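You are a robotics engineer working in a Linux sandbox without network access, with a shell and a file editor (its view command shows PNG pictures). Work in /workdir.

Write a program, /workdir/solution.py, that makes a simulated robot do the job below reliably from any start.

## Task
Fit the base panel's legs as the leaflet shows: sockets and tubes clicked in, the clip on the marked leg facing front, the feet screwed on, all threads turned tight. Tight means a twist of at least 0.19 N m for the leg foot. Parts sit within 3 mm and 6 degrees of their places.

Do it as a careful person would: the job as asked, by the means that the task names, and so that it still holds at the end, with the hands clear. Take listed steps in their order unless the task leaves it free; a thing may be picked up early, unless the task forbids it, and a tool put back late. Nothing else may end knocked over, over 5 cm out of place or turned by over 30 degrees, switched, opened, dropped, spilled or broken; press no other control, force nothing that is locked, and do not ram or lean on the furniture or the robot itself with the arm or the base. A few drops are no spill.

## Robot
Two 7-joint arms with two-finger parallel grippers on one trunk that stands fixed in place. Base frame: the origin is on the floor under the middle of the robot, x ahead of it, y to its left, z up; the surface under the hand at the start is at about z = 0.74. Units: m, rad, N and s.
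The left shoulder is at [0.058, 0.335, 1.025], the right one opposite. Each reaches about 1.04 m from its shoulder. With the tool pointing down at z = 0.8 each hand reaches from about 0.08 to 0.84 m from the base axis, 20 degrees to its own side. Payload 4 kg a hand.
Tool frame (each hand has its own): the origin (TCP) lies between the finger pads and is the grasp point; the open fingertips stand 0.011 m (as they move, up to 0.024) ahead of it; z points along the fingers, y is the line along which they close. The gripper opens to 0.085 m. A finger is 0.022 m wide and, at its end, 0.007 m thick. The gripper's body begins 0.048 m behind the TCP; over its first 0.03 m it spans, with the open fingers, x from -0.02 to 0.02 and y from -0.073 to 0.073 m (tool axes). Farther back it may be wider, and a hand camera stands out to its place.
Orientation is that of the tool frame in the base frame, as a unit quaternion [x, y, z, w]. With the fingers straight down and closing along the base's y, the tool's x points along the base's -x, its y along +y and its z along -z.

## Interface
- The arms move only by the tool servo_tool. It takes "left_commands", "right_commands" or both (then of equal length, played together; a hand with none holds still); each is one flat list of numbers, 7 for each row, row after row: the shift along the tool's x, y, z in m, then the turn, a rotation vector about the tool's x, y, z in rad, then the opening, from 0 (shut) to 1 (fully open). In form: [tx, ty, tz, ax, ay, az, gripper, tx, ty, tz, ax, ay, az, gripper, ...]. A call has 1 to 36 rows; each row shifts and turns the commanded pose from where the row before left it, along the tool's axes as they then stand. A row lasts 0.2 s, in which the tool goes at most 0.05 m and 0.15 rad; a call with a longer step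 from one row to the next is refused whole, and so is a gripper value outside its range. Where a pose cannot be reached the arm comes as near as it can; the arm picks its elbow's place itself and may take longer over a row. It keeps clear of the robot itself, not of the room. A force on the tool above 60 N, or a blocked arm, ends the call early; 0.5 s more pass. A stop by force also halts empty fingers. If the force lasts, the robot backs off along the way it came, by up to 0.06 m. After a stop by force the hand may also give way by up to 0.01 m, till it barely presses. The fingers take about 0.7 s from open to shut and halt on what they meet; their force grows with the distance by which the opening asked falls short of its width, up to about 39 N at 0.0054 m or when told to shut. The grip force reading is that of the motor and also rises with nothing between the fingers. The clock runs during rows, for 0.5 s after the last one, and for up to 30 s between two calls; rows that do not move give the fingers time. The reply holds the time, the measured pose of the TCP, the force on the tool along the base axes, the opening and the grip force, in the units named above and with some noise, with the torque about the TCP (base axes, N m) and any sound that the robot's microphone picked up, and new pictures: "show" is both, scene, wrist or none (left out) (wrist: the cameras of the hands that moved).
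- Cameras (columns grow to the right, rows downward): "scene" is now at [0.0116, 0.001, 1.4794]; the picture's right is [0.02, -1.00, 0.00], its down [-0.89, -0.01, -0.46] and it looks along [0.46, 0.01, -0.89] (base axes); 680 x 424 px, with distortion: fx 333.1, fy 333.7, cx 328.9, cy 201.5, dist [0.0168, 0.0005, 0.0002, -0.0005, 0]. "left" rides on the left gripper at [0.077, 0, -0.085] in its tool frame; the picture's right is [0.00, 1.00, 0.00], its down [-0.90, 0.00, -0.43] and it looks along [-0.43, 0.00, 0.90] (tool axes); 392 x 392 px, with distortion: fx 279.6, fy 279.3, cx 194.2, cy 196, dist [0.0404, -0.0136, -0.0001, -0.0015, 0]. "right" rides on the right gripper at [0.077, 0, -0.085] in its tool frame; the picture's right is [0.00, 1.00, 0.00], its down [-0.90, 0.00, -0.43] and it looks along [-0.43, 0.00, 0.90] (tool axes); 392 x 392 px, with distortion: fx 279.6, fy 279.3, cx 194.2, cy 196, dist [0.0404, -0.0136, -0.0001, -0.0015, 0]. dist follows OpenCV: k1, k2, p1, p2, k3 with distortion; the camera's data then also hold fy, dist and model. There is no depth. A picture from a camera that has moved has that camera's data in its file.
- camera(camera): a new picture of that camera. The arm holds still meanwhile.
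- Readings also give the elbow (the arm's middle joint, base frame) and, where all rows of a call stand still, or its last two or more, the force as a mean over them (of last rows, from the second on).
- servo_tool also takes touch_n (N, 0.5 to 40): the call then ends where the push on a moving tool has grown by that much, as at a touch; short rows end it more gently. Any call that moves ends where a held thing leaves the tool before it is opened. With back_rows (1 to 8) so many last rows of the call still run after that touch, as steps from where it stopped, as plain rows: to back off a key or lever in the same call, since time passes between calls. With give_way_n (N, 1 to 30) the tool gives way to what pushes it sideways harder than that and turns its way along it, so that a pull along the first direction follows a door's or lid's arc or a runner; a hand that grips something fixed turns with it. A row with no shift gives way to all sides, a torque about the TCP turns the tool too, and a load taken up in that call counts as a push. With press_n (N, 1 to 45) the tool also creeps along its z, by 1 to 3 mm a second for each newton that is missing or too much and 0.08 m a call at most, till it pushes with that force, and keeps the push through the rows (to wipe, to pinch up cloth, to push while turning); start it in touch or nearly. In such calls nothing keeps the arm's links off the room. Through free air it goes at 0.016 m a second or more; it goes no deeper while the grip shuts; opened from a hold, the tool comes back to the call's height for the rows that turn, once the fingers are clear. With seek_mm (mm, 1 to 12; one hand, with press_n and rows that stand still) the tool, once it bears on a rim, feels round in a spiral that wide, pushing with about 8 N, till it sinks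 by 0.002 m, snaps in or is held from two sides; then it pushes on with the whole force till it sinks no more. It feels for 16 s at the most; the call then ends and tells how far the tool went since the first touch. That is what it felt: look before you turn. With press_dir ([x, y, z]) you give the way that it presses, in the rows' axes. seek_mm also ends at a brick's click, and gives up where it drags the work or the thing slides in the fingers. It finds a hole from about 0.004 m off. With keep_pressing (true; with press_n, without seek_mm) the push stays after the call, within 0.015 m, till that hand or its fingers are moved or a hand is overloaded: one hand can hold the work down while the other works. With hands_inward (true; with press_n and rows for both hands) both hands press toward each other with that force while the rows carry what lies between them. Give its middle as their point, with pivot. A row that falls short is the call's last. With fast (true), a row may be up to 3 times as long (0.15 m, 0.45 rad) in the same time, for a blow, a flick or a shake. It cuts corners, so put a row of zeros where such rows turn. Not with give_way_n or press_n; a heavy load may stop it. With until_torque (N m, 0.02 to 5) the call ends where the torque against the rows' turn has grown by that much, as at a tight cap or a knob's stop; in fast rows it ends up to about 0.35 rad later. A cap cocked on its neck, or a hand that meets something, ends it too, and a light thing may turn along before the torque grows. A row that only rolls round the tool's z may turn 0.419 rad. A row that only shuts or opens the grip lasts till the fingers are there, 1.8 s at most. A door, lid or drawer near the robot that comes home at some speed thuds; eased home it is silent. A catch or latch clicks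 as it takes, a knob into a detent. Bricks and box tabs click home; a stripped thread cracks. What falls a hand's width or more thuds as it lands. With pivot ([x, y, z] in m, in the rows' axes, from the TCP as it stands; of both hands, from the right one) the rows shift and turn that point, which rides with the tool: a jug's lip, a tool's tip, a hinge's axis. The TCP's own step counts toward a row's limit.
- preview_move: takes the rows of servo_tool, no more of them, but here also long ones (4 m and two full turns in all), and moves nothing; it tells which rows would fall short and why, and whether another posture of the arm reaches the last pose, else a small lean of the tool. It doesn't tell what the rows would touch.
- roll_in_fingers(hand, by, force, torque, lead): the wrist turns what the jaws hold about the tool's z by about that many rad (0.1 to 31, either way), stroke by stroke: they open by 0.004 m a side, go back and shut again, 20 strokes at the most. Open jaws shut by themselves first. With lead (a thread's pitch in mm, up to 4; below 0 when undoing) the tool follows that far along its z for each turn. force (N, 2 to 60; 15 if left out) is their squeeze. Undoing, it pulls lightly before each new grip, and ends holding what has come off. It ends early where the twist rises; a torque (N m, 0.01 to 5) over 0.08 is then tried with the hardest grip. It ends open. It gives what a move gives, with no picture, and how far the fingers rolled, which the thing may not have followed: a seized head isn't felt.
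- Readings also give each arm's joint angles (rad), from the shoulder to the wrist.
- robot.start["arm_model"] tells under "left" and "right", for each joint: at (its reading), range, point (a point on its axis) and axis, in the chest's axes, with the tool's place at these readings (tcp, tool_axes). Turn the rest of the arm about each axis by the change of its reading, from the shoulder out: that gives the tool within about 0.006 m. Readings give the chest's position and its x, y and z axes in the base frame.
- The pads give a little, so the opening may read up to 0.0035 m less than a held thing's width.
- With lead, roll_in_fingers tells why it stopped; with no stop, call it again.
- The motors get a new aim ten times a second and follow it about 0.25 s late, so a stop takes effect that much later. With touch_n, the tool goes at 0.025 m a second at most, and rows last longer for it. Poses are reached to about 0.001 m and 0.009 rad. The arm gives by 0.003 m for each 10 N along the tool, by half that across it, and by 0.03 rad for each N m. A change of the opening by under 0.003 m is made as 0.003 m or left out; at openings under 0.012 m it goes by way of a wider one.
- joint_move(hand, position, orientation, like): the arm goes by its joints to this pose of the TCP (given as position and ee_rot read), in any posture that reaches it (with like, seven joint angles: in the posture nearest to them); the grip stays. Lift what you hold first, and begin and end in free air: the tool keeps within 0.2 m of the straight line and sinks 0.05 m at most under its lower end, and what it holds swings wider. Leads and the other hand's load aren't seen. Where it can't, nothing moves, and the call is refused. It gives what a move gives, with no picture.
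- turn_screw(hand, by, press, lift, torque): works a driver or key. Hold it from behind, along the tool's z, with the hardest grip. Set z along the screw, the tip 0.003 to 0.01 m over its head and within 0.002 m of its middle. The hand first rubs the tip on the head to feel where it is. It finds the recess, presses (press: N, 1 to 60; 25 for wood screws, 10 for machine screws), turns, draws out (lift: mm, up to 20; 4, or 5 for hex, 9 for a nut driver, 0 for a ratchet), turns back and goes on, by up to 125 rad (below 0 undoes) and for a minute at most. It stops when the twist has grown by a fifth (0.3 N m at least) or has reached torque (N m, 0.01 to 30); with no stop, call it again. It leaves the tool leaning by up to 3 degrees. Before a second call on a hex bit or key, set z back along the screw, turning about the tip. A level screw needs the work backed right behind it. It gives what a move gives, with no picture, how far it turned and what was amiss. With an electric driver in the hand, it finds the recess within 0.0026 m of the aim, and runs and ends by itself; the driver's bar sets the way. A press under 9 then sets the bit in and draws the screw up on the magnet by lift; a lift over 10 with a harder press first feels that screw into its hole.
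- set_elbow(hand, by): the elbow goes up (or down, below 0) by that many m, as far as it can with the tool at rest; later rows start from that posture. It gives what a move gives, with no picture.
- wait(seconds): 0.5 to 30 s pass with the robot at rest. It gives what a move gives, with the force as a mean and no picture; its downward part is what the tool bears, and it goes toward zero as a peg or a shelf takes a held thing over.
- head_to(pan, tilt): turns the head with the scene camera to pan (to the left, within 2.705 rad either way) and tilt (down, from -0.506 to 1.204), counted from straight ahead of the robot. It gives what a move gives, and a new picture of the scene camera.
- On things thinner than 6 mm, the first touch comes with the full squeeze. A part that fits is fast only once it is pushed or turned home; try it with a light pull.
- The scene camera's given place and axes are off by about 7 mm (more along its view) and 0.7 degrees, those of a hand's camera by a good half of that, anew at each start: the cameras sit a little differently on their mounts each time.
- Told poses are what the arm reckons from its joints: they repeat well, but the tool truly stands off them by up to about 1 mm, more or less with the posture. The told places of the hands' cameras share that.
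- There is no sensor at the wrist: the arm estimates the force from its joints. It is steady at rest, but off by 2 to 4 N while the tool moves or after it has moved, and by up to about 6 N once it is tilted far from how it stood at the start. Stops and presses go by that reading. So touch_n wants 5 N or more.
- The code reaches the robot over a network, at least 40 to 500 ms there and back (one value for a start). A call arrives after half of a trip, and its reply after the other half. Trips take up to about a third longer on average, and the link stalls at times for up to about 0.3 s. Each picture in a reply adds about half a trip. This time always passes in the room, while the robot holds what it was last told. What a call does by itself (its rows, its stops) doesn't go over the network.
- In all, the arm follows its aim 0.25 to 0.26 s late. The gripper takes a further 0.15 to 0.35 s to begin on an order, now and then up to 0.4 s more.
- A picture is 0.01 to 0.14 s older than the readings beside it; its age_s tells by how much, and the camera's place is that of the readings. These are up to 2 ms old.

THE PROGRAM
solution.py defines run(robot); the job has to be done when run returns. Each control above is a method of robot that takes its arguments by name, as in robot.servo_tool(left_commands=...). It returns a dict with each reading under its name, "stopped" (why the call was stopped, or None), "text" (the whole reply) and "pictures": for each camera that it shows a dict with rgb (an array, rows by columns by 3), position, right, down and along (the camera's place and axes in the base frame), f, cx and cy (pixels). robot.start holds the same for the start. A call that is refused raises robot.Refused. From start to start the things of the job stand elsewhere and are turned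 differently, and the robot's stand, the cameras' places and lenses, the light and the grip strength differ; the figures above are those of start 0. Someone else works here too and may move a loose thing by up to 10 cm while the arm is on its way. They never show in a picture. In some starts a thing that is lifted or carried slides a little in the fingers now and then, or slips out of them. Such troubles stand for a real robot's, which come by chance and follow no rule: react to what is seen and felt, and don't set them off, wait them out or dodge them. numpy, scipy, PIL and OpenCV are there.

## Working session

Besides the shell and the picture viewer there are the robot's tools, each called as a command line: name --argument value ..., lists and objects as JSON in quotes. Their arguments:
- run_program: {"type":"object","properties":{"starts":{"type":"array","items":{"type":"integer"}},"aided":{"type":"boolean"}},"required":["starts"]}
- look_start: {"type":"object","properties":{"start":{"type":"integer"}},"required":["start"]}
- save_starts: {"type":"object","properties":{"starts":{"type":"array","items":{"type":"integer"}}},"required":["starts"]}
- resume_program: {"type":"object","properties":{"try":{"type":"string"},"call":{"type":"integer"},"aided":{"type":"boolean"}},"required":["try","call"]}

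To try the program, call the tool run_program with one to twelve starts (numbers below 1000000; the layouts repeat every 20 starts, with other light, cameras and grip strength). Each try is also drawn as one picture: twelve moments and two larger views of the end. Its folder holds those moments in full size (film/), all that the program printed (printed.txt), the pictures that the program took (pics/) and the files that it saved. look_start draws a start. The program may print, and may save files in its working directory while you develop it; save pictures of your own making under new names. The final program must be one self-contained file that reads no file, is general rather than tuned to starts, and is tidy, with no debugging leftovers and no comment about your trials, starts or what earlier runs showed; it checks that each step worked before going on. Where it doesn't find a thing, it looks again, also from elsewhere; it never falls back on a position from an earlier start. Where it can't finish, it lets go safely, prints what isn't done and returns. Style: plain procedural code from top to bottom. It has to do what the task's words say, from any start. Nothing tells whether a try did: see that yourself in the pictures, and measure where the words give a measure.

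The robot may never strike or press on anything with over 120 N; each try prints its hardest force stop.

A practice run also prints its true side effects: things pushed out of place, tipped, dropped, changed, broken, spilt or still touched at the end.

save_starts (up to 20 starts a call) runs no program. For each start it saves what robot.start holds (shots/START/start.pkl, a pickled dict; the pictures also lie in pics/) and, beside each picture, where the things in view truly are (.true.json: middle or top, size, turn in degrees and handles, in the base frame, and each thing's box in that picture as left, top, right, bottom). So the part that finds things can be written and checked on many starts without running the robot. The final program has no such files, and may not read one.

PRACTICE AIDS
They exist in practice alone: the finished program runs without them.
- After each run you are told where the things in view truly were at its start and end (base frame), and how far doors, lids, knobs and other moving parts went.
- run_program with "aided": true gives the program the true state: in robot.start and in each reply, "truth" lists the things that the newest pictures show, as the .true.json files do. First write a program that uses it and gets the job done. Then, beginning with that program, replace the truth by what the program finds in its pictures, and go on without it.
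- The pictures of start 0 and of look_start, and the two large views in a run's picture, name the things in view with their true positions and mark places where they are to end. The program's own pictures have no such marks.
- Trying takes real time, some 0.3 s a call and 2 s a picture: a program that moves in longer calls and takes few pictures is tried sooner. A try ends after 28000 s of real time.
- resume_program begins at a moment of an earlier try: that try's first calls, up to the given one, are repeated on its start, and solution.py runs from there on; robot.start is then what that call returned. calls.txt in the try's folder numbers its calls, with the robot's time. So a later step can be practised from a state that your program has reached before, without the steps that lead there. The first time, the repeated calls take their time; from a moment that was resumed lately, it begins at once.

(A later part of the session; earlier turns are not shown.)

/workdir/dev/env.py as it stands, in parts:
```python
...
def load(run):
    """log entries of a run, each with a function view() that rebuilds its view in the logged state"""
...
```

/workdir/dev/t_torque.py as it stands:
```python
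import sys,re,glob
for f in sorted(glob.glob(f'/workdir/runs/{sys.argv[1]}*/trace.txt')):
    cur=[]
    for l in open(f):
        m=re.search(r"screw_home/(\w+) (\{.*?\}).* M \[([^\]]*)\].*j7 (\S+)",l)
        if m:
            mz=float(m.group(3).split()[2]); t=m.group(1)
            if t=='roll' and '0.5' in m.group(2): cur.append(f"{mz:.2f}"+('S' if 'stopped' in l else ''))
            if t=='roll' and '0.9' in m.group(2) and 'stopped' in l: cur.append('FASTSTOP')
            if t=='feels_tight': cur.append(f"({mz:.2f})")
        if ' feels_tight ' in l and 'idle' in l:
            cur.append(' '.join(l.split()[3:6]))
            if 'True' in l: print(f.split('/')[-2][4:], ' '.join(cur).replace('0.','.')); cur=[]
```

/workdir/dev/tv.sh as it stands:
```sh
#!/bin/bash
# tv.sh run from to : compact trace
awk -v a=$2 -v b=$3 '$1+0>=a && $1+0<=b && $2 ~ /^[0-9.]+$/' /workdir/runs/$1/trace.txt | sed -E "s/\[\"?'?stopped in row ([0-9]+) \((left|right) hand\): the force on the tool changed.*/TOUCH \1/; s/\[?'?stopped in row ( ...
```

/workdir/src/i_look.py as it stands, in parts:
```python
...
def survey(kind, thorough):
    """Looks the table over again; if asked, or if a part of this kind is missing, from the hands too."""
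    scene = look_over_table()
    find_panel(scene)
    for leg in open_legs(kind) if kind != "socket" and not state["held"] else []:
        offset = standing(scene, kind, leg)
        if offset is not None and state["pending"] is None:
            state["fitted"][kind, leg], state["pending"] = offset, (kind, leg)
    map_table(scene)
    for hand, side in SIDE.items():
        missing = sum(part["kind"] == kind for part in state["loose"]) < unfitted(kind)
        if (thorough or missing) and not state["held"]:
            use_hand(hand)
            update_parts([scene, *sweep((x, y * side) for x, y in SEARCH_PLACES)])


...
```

```bash
cd /workdir; python dev/t_torque.py 016_start9;  python dev/t_torque.py 016_start10; python dev/t_torque.py 016_start4; for s in 9 10 4; do echo "-- $s"; awk '/===== clip/{f=1} f' runs/016_start$s/trace.txt | grep -E "standing|panel d|!! make|screw_home$|put_down" | sed -E 's/ +/ /g' | awk '{$2=""; print}' | sed -E 's/ err.*//; s/standing //' | paste -sd'|' | cut -c1-1500; done
```

```text
start9 .16 .19 .09 .15 .16 .18 .12 .48 .00S (.18) (.31) (.61) (.86) (1.12) True idle .16
start9 .10 .09 .08 .10 .10 .09 .20 .36 -.01S (.23) (.45) (.46) (.92) True idle .14
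start9 .23 .21 .14 .29 .26 .25 .26 .27 .48 .09S (.30) (.50) (.72) (1.26) True idle .24
start9 .06 .11 .13 .12 .18 .24 .09 .37 .10S (.15) (.42) (.52) (.96) True idle .13
start10 .06 .20 .10 .18 .14 .10 .05 .28 .12S (.31) (.67) (.93) True idle .14
start10 -.01 .06 .12 .11 .21 .19 .00 .24 .07S (.30) (.56) (.82) (1.36) True idle .12
start10 .04 .02 .22 .18 .28 .01 .14 .23 .35 .00S (.22) (.41) (.79) (1.08) True idle .10
start10 .19 .17 .20 .20S (.61) (.94) True idle .17
start4 .00 -.01 .07 .00 -.04 -.06 -.08 .05 .04S (.19) (.85) True idle -.04
start4 .02 -.08 -.08 -.09 -.03 .01 -.06 .29 -.24S (.03) (.34) (.55) (1.07) True idle -.06
start4 .04 -.02 -.05 -.11 .01 -.15 .04 .21 .00S (.15) (.77) True idle -.02
start4 .09 .07 .17 .09 .12 .03 .27 .35 .00S (.17) (.44) (.79) (1.10) True idle .15
-- 9
323  put_down|326  put_down/slide {'touch_n': 6} p [0.4633 0.3004 0.7623] F [ 1.1 -0.1 6. ] M [0.26 0.55 0.29] w 0.0604 j7 0.0 []|340  put_down|343  put_down/slide {'touch_n': 6} p [0.4622 0.3012 0.7629] F [0.6 0.4 1.1] M [-0.05 0.42 0.2 ] w 0.0604 j7 -0.023 ["stopped in row 7 (left hand): the force on the tool changed by as much as was asked; the commanded pose now lies on the row's line, as far along as the tool got"]|359  panel d [-0.6 0.2] 0.1|368  panel d [-0.1 -0.2] -0.0|368  clip 2 left z -1.1 yaw -1.1 true z 0.797 yaw -1.0|374  foot 0 scene None true z 0.767 yaw 5.0|374  foot 1 scene None true z 0.767 yaw 5.0|374  foot 2 scene None true z 0.767 yaw 5.0|374  foot 3 scene None true z 0.767 yaw 5.0|388  panel d [0.6 0.7] -0.0|391  screw_home|429  panel d [0.1 0.1] 0.1|429  foot 0 right z 0.4 yaw 0.0 true z 0.865 yaw -180.0|442  panel d [ 0.5 -0. ] 0.0|445  screw_home|484  panel d [-0.9 0.1] -0.2|484  foot 1 right z 0.1 yaw 0.0 true z 0.865 yaw 107.0|497  panel d [-0.2 0.3] 0.1|500  screw_home|541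  panel d [-18.9 -9.8] -7.4|541  foot 2 right z 0.5 yaw 0.0 true z 0.865 yaw 127.0|554  panel d [0. 0.3] -0.0|557  screw_home|597  panel d [-0.4 0.2] 0.0|597  foot 3 right z 0.6 yaw 0.0 true z 0.865 yaw 120.0
-- 10
321  panel d [0.7 0.8] 0.1|330  panel d [-0.2 0.1] -0.0|330  clip 2 left z -0.9 yaw -5.2 true z 0.797 yaw -5.0|330  !! make_fast the clip is not home|334  grip_standing|337  panel d [-0.8 -0.3] -0.3|337  clip 2 left z -0.3 yaw -3.7 true z 0.797 yaw -5.0|346  panel d [-0.1 0.7] 0.0|346  clip 2 left z -0.6 yaw -0.2 true z 0.797 yaw -1.0|362  panel d [-0.8 -1.2] 0.1|367  grip_standing|369  panel d [0.6 0.3] 0.1|369  foot 0 right z 14.8 yaw 0.0 true z 0.881 yaw 72.0|374  screw_home|410  panel d [-1.4 1.2] -0.8|410  foot 0 right z -1.1 yaw 0.0 true z 0.865 yaw 72.0|424  foot 1 scene None true z 0.865 yaw 72.0|424  foot 2 scene None true z 0.865 yaw 72.0|424  foot 3 scene None true z 0.764 yaw 106.0|465  panel d [-0.6 0.3] -0.0|473  panel d [-0. 0.2] 0.0|481  panel d [ 0.1 -0. ] -0.0|489  grip_standing|491  panel d [ 0.3 -0.4] -0.0|491  foot 1 right z 15.7 yaw 0.0 true z 0.881 yaw -44.0|496  screw_home|533  panel d [-1.3 0.4] -0.8|533  foot 1 right z -1.0 yaw 0.0 true z 0.865 yaw -44.0|546  panel d [0.2 0. ] -0.0|551  grip_standing|553  panel d [-0.4 -0. ] 0.0|553  foot 2 right z 14.7 yaw 0.0 true z 0.881 yaw 19.0|558  screw_home|596  panel d [-17.3 -8.6] -7.0|596  foot 2 right z -0.9 yaw 0.0 true z 0.865 yaw 19.0|609  panel d [-0.5 -0.3] -0.1|614  grip_standing|616  panel d [-0.5 0. ] -0.2|616  foot 3 right None true z 0.881 yaw 4.0|618  foot 3 right None true z 0.881 yaw 4.0|618  !! grip_the foot is not on its leg|618  !! make_fast the foot is not on its leg|622  foot 3 scene z 1
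-- 4
260  panel d [0.3 0.1] 0.0|267  panel d [-0. -0.1] -0.1|267  clip 2 left z -0.5 yaw -1.5 true z 0.797 yaw -1.0|283  panel d [-0.7 0.1] 0.1|288  grip_standing|290  panel d [-0.1 -0.2] -0.0|290  foot 0 right z 16.0 yaw 0.0 true z 0.881 yaw -149.0|295  screw_home|330  panel d [ 0.5 -0.5] -0.1|330  foot 0 right z 0.4 yaw 0.0 true z 0.865 yaw -150.0|343  panel d [0. 0.] -0.0|346  screw_home|386  panel d [0.7 1.1] -1.2|386  foot 1 right z 0.5 yaw 0.0 true z 0.865 yaw 83.0|399  panel d [0.6 0.1] 0.0|402  screw_home|440  panel d [-0.7 -0.1] -0.1|440  foot 2 right z -0.2 yaw 0.0 true z 0.865 yaw 113.0|444  foot 3 scene None true z 0.764 yaw 98.0|459  panel d [0.2 0.3] 0.1|466  grip_standing|468  panel d [ 0.1 -0.2] -0.0|468  foot 3 left z 16.3 yaw 0.0 true z 0.881 yaw 111.0|473  screw_home|512  panel d [ 0.9 -0. ] -0.8|512  foot 3 left z 0.5 yaw 0.0 true z 0.865 yaw 111.0
```

```bash
cd /workdir; N=$(grep "===== tube" runs/016_start6/trace.txt | head -1 | awk '{print $1}'); dev/tv.sh 016_start6 $N $((N+62)) 190 | grep -v " off \|panel d\|hover\|set_in [0-9]\|locate" | tail -32
```

```text
 145 290.9 close_on/slide {touch_n: 8} p [0.4332 0.076 0.7858] F [1.1 1.4 0.4] M [-0.28 0.15 -0.26] w 0.0468 j7 0.267
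 146 292.8 grip slant 49 lean 42 w 0.0324 f 39.9 [0.5655 -0.2122 -0.1478]
 148 294.6 see_grip d [-3.4 0.9 3.] [-0. -0.1 -1.3] err [-0.9 0.2 -2.5] tilt 91.5/90
 150 300.7 see_grip d [0.6 -0.5 -0.1] [0. -0. 0.6] err [-0.3 0.4 -3.] tilt 0.6/178
 150 300.7 seat 0 [-0.1 -0.1] [0.5516 0.1849 0.7635]
 151 303.5 go calls 1 q [-0.709 0.969 -0.984 1.679 0.03 0.744 1.52] model [0.49 -0.61 0.85 2.04]
 153 306.0 lower/slide {touch_n: 7} p [0.5515 0.1971 0.8655] F [-2.6 1.2 3.3] M [0.33 0.1 0.1] w 0.0324 j7 1.531 TOUCH 5
 154 307.8 lower/press {press_n: 12} p [0.5516 0.1975 0.8648] F [-4.5 4.1 12.7] M [0.35 0.25 0.04] w 0.0324 j7 1.532
 155 307.8 see_grip d [-0.1 -0.1 0.] [0. 0. 0.1] err [-0.2 0. -3.] tilt 0.2/179
 156 309.6 set_in -> False h 43.3
 158 312.5 see_grip d [-0. 0.6 0.] [-0. 0.1 -0.7] err [-0. 0.8 -3.2] tilt 0.6/178
 158 312.5 seat 0 [-0.1 -0.1] [0.5518 0.1851 0.7635]
 161 318.0 lower/slide {touch_n: 7} p [0.5547 0.196 0.8666] F [-1.7 0.3 2.7] M [0.19 -0.1 -0.28] w 0.0324 j7 1.676 TOUCH 4
 162 319.8 lower/press {press_n: 12} p [0.5546 0.1967 0.8657] F [-4.4 3.6 11.4] M [0.16 0.08 -0.29] w 0.0324 j7 1.676
 163 319.8 see_grip d [0. -0.5 0.2] [0. -0.1 0.6] err [0.1 0. -2.4] tilt 0.5/179
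 164 321.4 set_in -> False h 42.8
 166 324.1 see_grip d [-0. 0.3 0.] [-0. 0.1 -0.4] err [-0.5 0.7 -2.7] tilt 0.3/179
 166 324.1 seat 0 [-0.1 -0.1] [0.5521 0.1852 0.7635]
 169 329.4 lower/slide {touch_n: 7} p [0.5551 0.1955 0.8673] F [-2.9 -0.6 1.6] M [0.09 -0.07 0.07] w 0.0324 j7 1.688 TOUCH 4
 170 331.2 lower/press {press_n: 12} p [0.5548 0.197 0.8653] F [-4.4 2.2 11.2] M [0.29 0.12 -0.13] w 0.0324 j7 1.691
 171 331.2 see_grip d [-0. -0.7 -0.] [0. 0. 0.9] err [0.4 -0.2 -3.] tilt 0.7/178
 172 334.4 set_in/press {press_n: 12, seek_mm: 3} p [0.5531 0.198 0.8457] F [-2.8 -0.2 3.4] M [0.28 -0.14 0.04] w 0.0324 j7 1.703 [the left tool went since the first touch: [-0.0014, 0.0008,
 172 334.4 set_in -> True h 2.4
 172 334.4 make_fast
 174 337.0 grip_standing
 176 341.4 seat 0 [0.2 0.1] [0.5523 0.185 0.7635]
 176 341.4 standing tube 0 left z 0.6 yaw 0.0 true z 0.813 yaw 174.0
 180 347.3 close_on/slide {touch_n: 8} p [0.5517 0.1846 0.8341] F [-0.3 -1.3 0.9] M [0.09 0.12 -0.29] w 0.0472 j7 1.091
 181 349.0 grip slant 0 lean 0 w 0.0324 f 39.3 [-0.5643 0.0088 0.8402]
 181 349.0 click_home
 182 351.6 click_home/press {press_n: 30} p [0.5527 0.1848 0.8339] F [-8. 3.1 30.8] M [-0.02 0.55 -0.2] w 0.0324 j7 1.087
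 183 354.2 click_home/press {press_n: 45} p [0.5528 0.1847 0.8339] F [-12.4 4.9 44.9] M [0. 0.62 -0.22] w 0.0324 j7 1.086
```

```bash
cd /workdir; cat > dev/t_clip.py <<'EOF'
import pickle,sys,glob,numpy as np
for f in sorted(glob.glob(f'/workdir/runs/{sys.argv[1]}/log.pkl')):
    out=[];last=None
    for e in pickle.load(open(f,'rb'))['log']:
        T={t['name']:t for t in e['truth'] or []}
        if 'leg clip' in T and 'unit base panel' in T and abs(T['leg clip']['centre'][2]-.797)<.002 and not (e['state']['held'] and e['state']['held']['kind']=='clip'):
            k=(T['leg clip']['yaw'],T['unit base panel']['yaw'],''.join(str(l) for kk,l in e['state']['fitted'] if kk=='foot'))
            if k!=last: out.append(f"{e['n']}:c{k[0]:.0f} p{k[1]:.0f} [{k[2]}]"); last=k
    print(f.split('/')[-2],*out)
EOF
python dev/t_clip.py '01[56]_*'; dev/tv.sh 016_start9 500 540 150 | grep -v " off "
```

```text
015_start0 325:c-86 p-86 [] 380:c-86 p-85 [1] 435:c-86 p-85 [10] 456:c-86 p-85 [102] 524:c-86 p-85 [1023]
015_start1 269:c-82 p-86 [] 285:c-86 p-86 [] 305:c-86 p-86 [1] 370:c-86 p-86 [10] 469:c-86 p-86 [102] 537:c-87 p-87 [1023]
015_start2 296:c-101 p-93 [] 312:c-93 p-93 [] 367:c-93 p-93 [0] 424:c-93 p-94 [01] 444:c-93 p-94 [012] 487:c-94 p-95 [012] 547:c-95 p-96 [0123]
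015_start3 247:c-90 p-87 [] 267:c-90 p-87 [0] 310:c-91 p-88 [0] 368:c-91 p-89 [01] 420:c-91 p-89 [012] 476:c-91 p-89 [0123]
016_start10 330:c-96 p-91 [] 346:c-92 p-91 [] 369:c-92 p-91 [0] 410:c-93 p-92 [0] 491:c-93 p-92 [01] 533:c-93 p-93 [01] 553:c-93 p-93 [012] 596:c-90 p-100 [012] 616:c-90 p-100 [0123] 622:c-90 p-100 [012] 625:c-90 p-100 [0123]
016_start11
016_start4 267:c-90 p-89 [] 290:c-90 p-89 [0] 330:c-91 p-89 [0] 386:c-86 p-90 [01] 440:c-86 p-90 [012] 468:c-86 p-90 [0123] 512:c-87 p-91 [0123]
016_start5 255:c-84 p-87 [] 271:c-87 p-87 [] 323:c-87 p-87 [0] 343:c-87 p-87 [01] 442:c-88 p-88 [012] 497:c-89 p-89 [0123]
016_start6
016_start7 271:c-87 p-88 [] 313:c-87 p-88 [1] 356:c-88 p-89 [1] 376:c-88 p-89 [12] 417:c-89 p-91 [12] 474:c-91 p-92 [123] 497:c-91 p-92 [1230] 539:c-92 p-93 [1230]
016_start8 376:c175 p177 [] 432:c174 p176 [1] 470:c174 p176 [10] 568:c173 p174 [103] 591:c173 p174 [1032] 631:c172 p174 [1032]
016_start9 368:c-96 p-95 [] 429:c-96 p-95 [0] 484:c-96 p-95 [01] 541:c-92 p-102 [012] 597:c-92 p-102 [0123]
 500 1141.8 lower/slide {touch_n: 7} p [0.2869 0.1694 0.9067] F [-1.5 -2.1 0.3] M [0.29 -0.25 0.18] w 0.0572 j7 -0.927 TOUCH 5
 500 1141.8 set_in -> True h 17.4
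 500 1141.8 make_fast
 500 1141.8 screw_home
 501 1144.7 roll {ut: 0.9} p [0.2871 0.1695 0.9059] F [-0.1 0.3 1.] M [0.1 -0.01 0.35] w 0.0572 j7 -2.201
 502 1146.4 let_go/set_grip p [0.2871 0.1695 0.9059] F [-0.8 1.3 0.9] M [-0.22 -0.16 0.31] w 0.0724 j7 -2.201
 503 1151.9 roll p [0.2873 0.1696 0.9057] F [-0.1 -2.5 1.4] M [0.44 -0.08 0.11] w 0.0724 j7 2.213
 504 1153.9 shut_on/set_grip p [0.2871 0.169 0.9058] F [-0.1 -2.3 1.4] M [0.44 -0.04 0.12] w 0.0576 j7 2.211
 505 1161.9 roll {ut: 0.9} p [0.2865 0.1687 0.9024] F [-0.1 -2.6 1.5] M [0.28 0.01 0.24] w 0.0576 j7 -2.222
 506 1163.3 let_go/set_grip p [0.2864 0.1691 0.9018] F [-0.8 -1.1 1.5] M [0.32 -0.16 0.24] w 0.0716 j7 -2.222
 507 1168.6 roll p [0.2864 0.1691 0.9025] F [0.8 0.4 0.5] M [-0.09 0.11 0.17] w 0.0716 j7 2.199
 508 1170.5 shut_on/set_grip p [0.2871 0.1687 0.9025] F [-0.3 0.1 1.5] M [-0.06 -0.05 0.16] w 0.0576 j7 2.197
 509 1178.2 roll {ut: 0.9} p [0.2863 0.1693 0.8997] F [-0.6 -0.4 2.1] M [0.18 -0.17 0.19] w 0.0576 j7 -2.253
 510 1179.6 let_go/set_grip p [0.2872 0.1692 0.8987] F [0.2 0.3 0.5] M [0.02 0.01 0.18] w 0.0728 j7 -2.251
 511 1185.0 roll p [0.2868 0.169 0.899] F [-1.3 0.2 0.7] M [0.02 -0.14 0.16] w 0.0728 j7 2.244
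 512 1186.8 shut_on/set_grip p [0.287 0.1687 0.8992] F [-0.4 0.4 0.6] M [-0.02 -0.03 0.16] w 0.0576 j7 2.243
 513 1194.8 roll {ut: 0.9} p [0.2863 0.1691 0.8962] F [-0.5 -0.4 3.1] M [0.11 -0.05 0.31] w 0.0576 j7 -2.278
 514 1196.2 let_go/set_grip p [0.2861 0.1691 0.8947] F [-1.9 -0.9 1.] M [0.28 -0.2 0.36] w 0.072 j7 -2.279
 515 1201.6 roll p [0.2869 0.1692 0.8954] F [-0.6 1.3 1.2] M [-0.11 0.01 0.07] w 0.072 j7 2.236
 516 1203.7 shut_on/set_grip p [0.2871 0.1691 0.8955] F [-0.9 1.2 0.2] M [-0.1 -0.03 0.08] w 0.0568 j7 2.234
 517 1211.4 roll {ut: 0.9} p [0.2863 0.1692 0.8928] F [-0.7 1.2 2.8] M [-0.05 -0.04 0.19] w 0.0568 j7 -2.26
 518 1212.8 let_go/set_grip p [0.2863 0.1694 0.8917] F [0.5 -0.2 1.2] M [0.11 0.11 0.18] w 0.0724 j7 -2.258
 519 1218.2 roll p [0.2871 0.1689 0.8912] F [-0.7 0.3 1.5] M [0. -0.02 0.15] w 0.0724 j7 2.278
 520 1220.2 shut_on/set_grip p [0.2872 0.169 0.8917] F [-0.8 0.1 1.8] M [0.02 -0.04 0.15] w 0.0576 j7 2.276
 521 1223.4 roll {ut: 0.9} p [0.2876 0.1681 0.8907] F [-0.5 -4.1 3.3] M [0.42 -0.39 0.21] w 0.0576 j7 0.695
 522 1225.8 roll {ut: 0.5} p [0.2876 0.168 0.8905] F [1.3 -3.2 1.8] M [0.5 -0.34 0.23] w 0.0576 j7 0.417
 523 1228.1 roll {ut: 0.5} p [0.2873 0.1678 0.8904] F [0.8 -2.3 0.7] M [0.12 -0.49 0.21] w 0.0576 j7 0.131
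 524 1230.5 roll {ut: 0.5} p [0.2872 0.1677 0.8902] F [-0.6 -2.6 -0.1] M [0.09 -0.47 0.14] w 0.0576 j7 -0.145
 525 1232.8 roll {ut: 0.5} p [0.2868 0.1678 0.8901] F [-1.9 -3.2 1.8] M [0.22 -0.64 0.29] w 0.0576 j7 -0.429
 526 1235.2 roll {ut: 0.5} p [0.2864 0.1679 0.8899] F [-0.3 -2.9 1.9] M [0.24 -0.21 0.26] w 0.0576 j7 -0.703
 527 1237.6 roll {ut: 0.5} p [0.2862 0.168 0.8897] F [-0.2 -2.2 -0.9] M [0.04 -0.13 0.25] w 0.0576 j7 -0.97
 528 1239.9 roll {ut: 0.5} p [0.2861 0.1683 0.8896] F [-2.2 -2. 1.3] M [0.1 -0.37 0.26] w 0.0576 j7 -1.239
 529 1242.3 roll {ut: 0.5} p [0.286 0.1685 0.8894] F [-2.2 -4.1 -1.2] M [0.3 -0.25 0.27] w 0.0576 j7 -1.511
 530 1243.7 let_go/set_grip p [0.2867 0.1692 0.8901] F [0.3 0.4 0.] M [0.02 0. 0.08] w 0.0716 j7 -1.51
 531 1247.8 roll p [0.2865 0.169 0.8904] F [-1.7 -1.2 0.9] M [0.37 -0.15 0.07] w 0.0716 j7 1.703
 532 1249.8 shut_on/set_grip p [0.2869 0.1684 0.8906] F [-1.4 -1. 0.8] M [0.3 -0.13 0.05] w 0.0576 j7 1.7
 533 1253.4 roll {ut: 0.5} p [0.2869 0.1683 0.8904] F [-1.1 -0.6 0.8] M [0.15 -0.16 0.48] w 0.0576 j7 1.421
 534 1254.7 roll {ut: 0.5} p [0.2869 0.1688 0.8904] F [-1.4 1.1 0.8] M [0.31 -0.24 0.09] w 0.0576 j7 1.384 TORQUE 3
 535 1255.7 feels_tight p [0.2869 0.1687 0.8904] F [-0.7 2.5 1.6] M [0.31 -0.26 0.3] w 0.0576 j7 1.379
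 536 1256.6 feels_tight p [0.2869 0.1688 0.8904] F [-0.4 0.9 1.9] M [0.26 -0.19 0.5] w 0.0576 j7 1.374
 537 1257.5 feels_tight p [0.2869 0.1688 0.8904] F [0.1 2.5 1.9] M [0.3 -0.21 0.72] w 0.0576 j7 1.372
 538 1258.5 feels_tight p [0.2869 0.1688 0.8904] F [0.7 2.8 1.8] M [0.3 -0.24 1.26] w 0.0576 j7 1.37
 538 1258.5 feels_tight True idle 0.24 M 1.26 {}
```

```bash
cd /workdir; dev/tv.sh 016_start10 578 596 130 | grep -v " off "; echo; dev/tv.sh 016_start4 366 386 130 | grep -v " off "; sed -n '534,536p' runs/016_start9/calls.txt | cut -c1-300
```

```text
 578 1235.2 shut_on/set_grip p [0.3008 0.1563 0.8901] F [2.2 0.3 3.2] M [-0.05 -0.03 0.06] w 0.0572 j7 2.246
 579 1236.2 roll {ut: 0.9} p [0.3008 0.1562 0.89] F [2.7 0. 3.8] M [-0.08 0.2 0.1] w 0.0572 j7 2.068
 580 1238.4 roll {ut: 0.5} p [0.3009 0.1561 0.8898] F [4.2 1.9 1.9] M [-0.39 0.32 0.04] w 0.0572 j7 1.777
 581 1240.6 roll {ut: 0.5} p [0.301 0.1561 0.8896] F [4.9 -1.4 1.3] M [-0.02 0.43 0.02] w 0.0572 j7 1.487
 582 1243.2 roll {ut: 0.5} p [0.3011 0.156 0.8895] F [4.5 -2.1 0.4] M [0.02 0.26 0.22] w 0.0572 j7 1.203
 583 1245.3 roll {ut: 0.5} p [0.3011 0.1558 0.8893] F [2.9 -1.2 2.9] M [-0.21 0.09 0.18] w 0.0572 j7 0.915
 584 1247.5 roll {ut: 0.5} p [0.3011 0.1556 0.8891] F [2.7 -2.2 1.2] M [0. 0.1 0.28] w 0.0572 j7 0.632
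 585 1249.7 roll {ut: 0.5} p [0.3009 0.1554 0.8887] F [3.3 -2.7 2.] M [0.28 0.04 0.01] w 0.0572 j7 0.354
 586 1252.3 roll {ut: 0.5} p [0.3007 0.1553 0.8885] F [3.7 0.2 2.] M [-0.43 -0.14 0.14] w 0.0572 j7 0.07
 587 1254.5 roll {ut: 0.5} p [0.3005 0.1553 0.8883] F [3.7 -1.8 2.7] M [-0.13 -0.16 0.23] w 0.0572 j7 -0.206
 588 1257.2 roll {ut: 0.5} p [0.3004 0.1552 0.8881] F [3.9 -2.4 1.] M [-0.14 -0.09 0.35] w 0.0572 j7 -0.482
 589 1258.4 roll {ut: 0.5} p [0.3 0.1566 0.888] F [2.7 1.3 1.1] M [0.07 0.28 0.] w 0.0572 j7 -0.522 TORQUE 3
 590 1259.2 feels_tight p [0.2999 0.1566 0.888] F [3.2 0.7 1.2] M [0.11 0.28 0.22] w 0.0572 j7 -0.525
 591 1260.0 feels_tight p [0.2999 0.1567 0.888] F [3.5 0.9 1.8] M [0.16 0.27 0.41] w 0.0572 j7 -0.529
 592 1260.7 feels_tight p [0.2999 0.1567 0.888] F [4.1 0.9 1.6] M [0.18 0.27 0.79] w 0.0572 j7 -0.529
 593 1261.5 feels_tight p [0.2999 0.1567 0.888] F [4.5 0.8 1.7] M [0.17 0.3 1.08] w 0.0572 j7 -0.531
 593 1261.5 feels_tight True idle 0.10 M 1.08 {}
 596 1264.3 panel d [-17.3 -8.6] -7.0 err [-0.3 -0.2] -0.0
 596 1264.3 standing foot 2 right z -0.9 yaw 0.0 true z 0.865 yaw 19.0
 596 1264.3 ===== foot loose f cpu 71
 596 1264.3 take right [0.2452 -0.2998 0.7696] tilt 0 leg 3 cost 0.4

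 366 940.5 shut_on/set_grip p [0.4795 -0.2523 0.8916] F [0.2 0.3 -0.8] M [0.02 0.08 -0.16] w 0.0576 j7 1.979
 367 945.4 roll {ut: 0.9} p [0.4802 -0.2521 0.8898] F [2.3 2.6 0.5] M [0.16 0.1 0.04] w 0.0576 j7 -0.436
 368 948.0 roll {ut: 0.5} p [0.4802 -0.2521 0.8896] F [3.5 1.9 0.3] M [-0.2 0.23 0.02] w 0.0576 j7 -0.693
 369 950.5 roll {ut: 0.5} p [0.4802 -0.2523 0.8894] F [2.3 0.4 0.4] M [-0.04 -0.11 -0.08] w 0.0576 j7 -0.948
 370 953.0 roll {ut: 0.5} p [0.4801 -0.2526 0.8891] F [0.1 0. -0.5] M [0.05 -0.05 -0.08] w 0.0576 j7 -1.187
 371 956.2 roll {ut: 0.5} p [0.4801 -0.2528 0.8889] F [1.2 0. -0.1] M [0.13 0.1 -0.09] w 0.0576 j7 -1.436
 372 958.7 let_go/set_grip p [0.4797 -0.2527 0.8895] F [0.4 -0.4 0.4] M [0.04 0.01 0.01] w 0.0716 j7 -1.435
 373 962.7 roll p [0.4794 -0.2528 0.8893] F [-0.6 -2. -0.2] M [0.26 -0.13 -0.08] w 0.072 j7 1.473
 374 964.9 shut_on/set_grip p [0.4795 -0.2524 0.8896] F [0. -0.4 0.8] M [0.03 0.07 -0.03] w 0.0569 j7 1.473
 375 967.4 roll {ut: 0.5} p [0.4797 -0.2523 0.8895] F [-0.3 1.2 -0.4] M [-0.15 -0.05 -0.03] w 0.0569 j7 1.201
 376 969.9 roll {ut: 0.5} p [0.4795 -0.2524 0.8893] F [-0.9 0.3 0.8] M [0.1 0.15 0.01] w 0.0569 j7 0.925
 377 973.2 roll {ut: 0.5} p [0.4796 -0.2523 0.8891] F [1. 0.7 -1.9] M [-0.23 0.17 -0.06] w 0.0569 j7 0.653
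 378 975.7 roll {ut: 0.5} p [0.4796 -0.252 0.8888] F [-0.8 -0.2 -3.3] M [0.02 -0.16 0.29] w 0.0569 j7 0.386
 379 978.1 roll {ut: 0.5} p [0.4786 -0.2528 0.8888] F [-1.8 0.2 0.2] M [0.11 0.09 -0.24] w 0.0569 j7 0.201 TORQUE 8
 380 980.0 feels_tight p [0.4787 -0.2527 0.8887] F [-2.6 -0.3 3.] M [0.08 0.21 0.03] w 0.0569 j7 0.197
 381 981.1 feels_tight p [0.4785 -0.2527 0.8887] F [-1. -0.7 2.8] M [0.08 0.16 0.34] w 0.0569 j7 0.192
 382 982.2 feels_tight p [0.4784 -0.2527 0.8887] F [-0.8 -1. 3.] M [0.16 0.08 0.55] w 0.0569 j7 0.187
 383 983.4 feels_tight p [0.4785 -0.2527 0.8887] F [-2.3 -1.9 3.7] M [0.17 0.1 1.07] w 0.0569 j7 0.187
 383 983.4 feels_tight True idle -0.06 M 1.07 {(foot, 1): np.float64(0.0)}
 386 987.2 panel d [0.7 1.1] -1.2 err [-1.1 -0.2] 0.0
 386 987.2 standing foot 1 right z 0.5 yaw 0.0 true z 0.865 yaw 83.0
 386 987.2 ===== foot loose ff cpu 43
 386 987.2 take right [0.3694 -0.4986 0.773] tilt 0 leg 2 cost 0.0
534 1254.7 s servo_tool
535 1255.7 s servo_tool
536 1256.6 s servo_tool
```

```bash
cd /workdir; ls; wc -l src/*.py; cat src/a_base.py src/b_shapes.py
```

```text
build.py
dev
mont.py
pics
runs
shots
solution.py
src
src_bak1
start0
tr.py
v
  108 src/a_base.py
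   76 src/b_shapes.py
  212 src/c_vision.py
   63 src/d_panel.py
  262 src/e_find.py
  167 src/f_reach.py
  138 src/g_plan.py
  134 src/h_move.py
  238 src/i_look.py
  295 src/j_act.py
   77 src/z_run.py
 1770 total
"""Fits the legs of a base panel: sockets, tubes, clip and feet, in the leaflet's order.

Every part has its own frame, with the origin at the end that goes in first and z along its axis,
pointing up once the part is fitted. Poses are 4 x 4 matrices in the base frame, lengths are in m.
"""
import itertools
from contextlib import suppress
from functools import partial

import cv2
import numpy as np
from numpy.lib.stride_tricks import sliding_window_view
from numpy.linalg import inv, norm
from scipy.ndimage import gaussian_filter1d, map_coordinates
from scipy.spatial.transform import Rotation

SIDE = {"left": 1, "right": -1}
UP = np.array([0.0, 0.0, 1.0])
DOWN = np.diag([-1.0, 1.0, -1.0])

# All that the program knows of the robot and the table; run() fills it.
state = {}


class Setback(Exception):
    """A step has not worked; the job goes on after a new look at the table."""


# ---------------------------------------------------------------- geometry

def unit(vector):
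    vector = np.asarray(vector, float)
    return vector / np.maximum(norm(vector, axis=-1, keepdims=True), 1e-12)


def turn(vector):
    return Rotation.from_rotvec(vector).as_matrix()


def rotvec(matrix):
    return Rotation.from_matrix(matrix).as_rotvec()


def frame(rot=np.eye(3), pos=(0, 0, 0)):
    rot, pos = np.asarray(rot, float), np.asarray(pos, float)
    pose = np.zeros(np.broadcast_shapes(rot.shape[:-2], pos.shape[:-1]) + (4, 4))
    pose[..., :3, :3], pose[..., :3, 3], pose[..., 3, 3] = rot, pos, 1
    return pose


def shift(x=0.0, y=0.0, z=0.0):
    return frame(pos=(x, y, z))


def spin(angle):
    return frame(turn(np.multiply.outer(angle, UP)))


def pitch(angle):
    return frame(turn(np.multiply.outer(angle, [0.0, 1.0, 0.0])))


def apply(pose, points):
    return np.asarray(points) @ np.swapaxes(pose[..., :3, :3], -1, -2) + pose[..., None, :3, 3]


def nudge(pose, step, centre):
    """The pose shifted by step[:3] and turned about the centre by step[3:]."""
    rot = cv2.Rodrigues(np.array(step[3:], float))[0]
    return frame(rot, centre + step[:3] - rot @ centre) @ pose


def heading(pose):
    return np.arctan2(pose[1, 0], pose[0, 0])


def tilt(pose):
    return np.arccos(np.clip(pose[2, 2], -1, 1))


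def slant(tools):
    """How far the fingers point away from straight down."""
    return np.arccos(np.clip(-tools[..., 2, 2], -1, 1))


def apart(first, second):
    """The distance and the angle between two poses."""
    step = inv(first) @ second
    return norm(step[..., :3, 3], axis=-1), norm(rotvec(step[..., :3, :3]), axis=-1)


def wrap(angle, period=2 * np.pi):
    return (angle + period / 2) % period - period / 2


def disc(radius, z, x=0.0, y=0.0):
    angle = np.linspace(0, 2 * np.pi, 48, endpoint=False)
    return np.c_[x + radius * np.cos(angle), y + radius * np.sin(angle), np.full(48, z)]


def lathe(*profile):
    return np.vstack([disc(radius, z) for radius, z in profile])


def block(xs, ys, zs):
    return np.array(list(itertools.product(xs, ys, zs)), float)


# ---------------------------------------------------------------- the things

PANEL_HALF = np.array([0.182, 0.14])
PANEL_THICKNESS = 0.018
LEGS = [np.array([x, y, 0.0]) for y in (0.09, -0.09) for x in (-0.135, 0.135)]
PEG_X = 0.016
ARROW = np.array([[-0.022, -0.11, 0], [0.022, -0.11, 0], [0, -0.134, 0]])
LABEL = block((-0.055, 0.055), (-0.01, 0.05), (0,))
PANEL_RIM = np.array([p for p in block(np.linspace(-1, 1, 9), np.linspace(-1, 1, 7), (0,)) if np.abs(p).max() == 1])

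RIB = np.vstack([block((-0.0335, 0.0335), (-0.001, 0.001), (0.004,)), block((-0.021, 0.021), (-0.001, 0.001), (0.017,))])
PEGS = [lathe((0.0047, -0.01), (0.0047, 0)) + (x, 0, 0) for x in (-PEG_X, PEG_X)]

# Each part as convex solids.
SOLIDS = {
    "socket": [block((-0.028, 0.028), (-0.028, 0.028), (0, 0.0038)), lathe((0.021, 0.004), (0.021, 0.027)),
               apply(spin(np.pi / 4), RIB), apply(spin(-np.pi / 4), RIB)] + PEGS,
    "tube": [lathe((0.015, 0), (0.0161, 0.001), (0.0161, 0.099), (0.015, 0.1))],
    "clip": [lathe((0.0206, 0), (0.0206, 0.018)), block((-0.007, 0.007), (-0.037, -0.019), (0, 0.018)),
             block((-0.022, 0.022), (-0.0399, -0.0362), (0, 0.022))],
    "foot": [lathe((0.009, 0.0005), (0.0103, 0.003), (0.0103, 0.022)), lathe((0.0175, 0.022), (0.0175, 0.042)),
             lathe((0.017, 0.041), (0.029, 0.0438), (0.029, 0.047), (0.0285, 0.048))],
}
CLIP_BORE = 0.017
MIDDLE = {"socket": (0, 0, 0.011), "tube": (0, 0, 0.05), "clip": (0, -0.008, 0.01), "foot": (0, 0, 0.03)}
SEAT_HEIGHT = {"socket": 0.0, "tube": 0.005, "clip": 0.028, "foot": 0.083}
ENTRY_HEIGHT = {"socket": 0.002, "tube": 0.002, "clip": 0.0, "foot": 0.016}  # over the seat, till it is made fast
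THREAD_LEAD = 0.004 / (2 * np.pi)
COUNT = {"socket": 4, "tube": 4, "clip": 1, "foot": 4}

# The ways a part comes to rest: its roll and pitch, the headings that look different (degrees), and
# how readily that way is believed.
RESTS = {
    "socket": [(0, 0, range(0, 90, 10), 1), (180, 0, range(0, 90, 15), 0.85),
               (105, 0, range(0, 360, 20), 0.85), (22, 0, range(0, 360, 20), 0.85)],
    "tube": [(0, 0, [0], 1), (0, 90, range(0, 180, 12), 1)],
    "clip": [(0, 0, range(0, 360, 15), 1)],
    "foot": [(0, 0, [0], 1), (0, 180, [0], 0.9), (0, 67, range(0, 360, 20), 1)],
}

BOARD_HALF = 0.078
BOARD_PITCH = 0.085
BOARD_HOLES = block((-0.5, 0.5), (-0.5, 0.5), (0,)) * BOARD_PITCH
LEAFLET_FACE = np.array([[x, y, z] for x, z in ((-0.0965, 0), (0, 0.265)) for y in (-0.21, 0.21)])


def faces_of(kind, pose=np.eye(4)):
    """What outlines a part in a picture: pairs of a picture layer and the solids that stand out in it."""
    if kind != "clip":
        return [("black", SOLIDS[kind])]
    pick = np.max if pose[2, 2] > 0 else np.min
    tops = [solid[solid[:, 2] == pick(solid[:, 2])] for solid in SOLIDS["clip"]]
    return [("white", tops), ("not white", [disc(CLIP_BORE, tops[0][0, 2])])]


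def panel_faces():
    holes = [disc(0.005, 0, leg[0] + x, leg[1]) for leg in LEGS for x in (-PEG_X, PEG_X)]
    return [("white", [PANEL_RIM * np.r_[PANEL_HALF, 0]]), ("white", [LABEL]), ("not white", [ARROW]), ("black", holes)]


def fingertip(width):
    """How far the fingertips stand ahead of the grasp point at this opening."""
    return np.interp(width, (0, 0.033, 0.042, 0.058, 0.072, 0.085), (0.024, 0.023, 0.022, 0.019, 0.0155, 0.011))


def finger_solids(width):
    y, z = width / 2, fingertip(width)
    pad = block((-0.011, 0.011), (y, y + 0.0075), (z - 0.0375, z))
    link = np.vstack([block((-0.008, 0.008), (y + 0.004, y + 0.009), (z - 0.006,)),
                      block((-0.0135, 0.0135), (y, y + 0.015), (z - 0.035,)),
                      block((-0.02, 0.02), (y - 0.004, y + 0.016), (z - 0.05,))])
    knuckle = np.vstack([block((-0.02, 0.02), (y, y + 0.016), (z - 0.04,)),
                         block((-0.02, 0.02), (0.012, y + 0.025), (-0.06,))])
    return [solid * (1, side, 1) for solid in (pad, link, knuckle) for side in (1, -1)]
```

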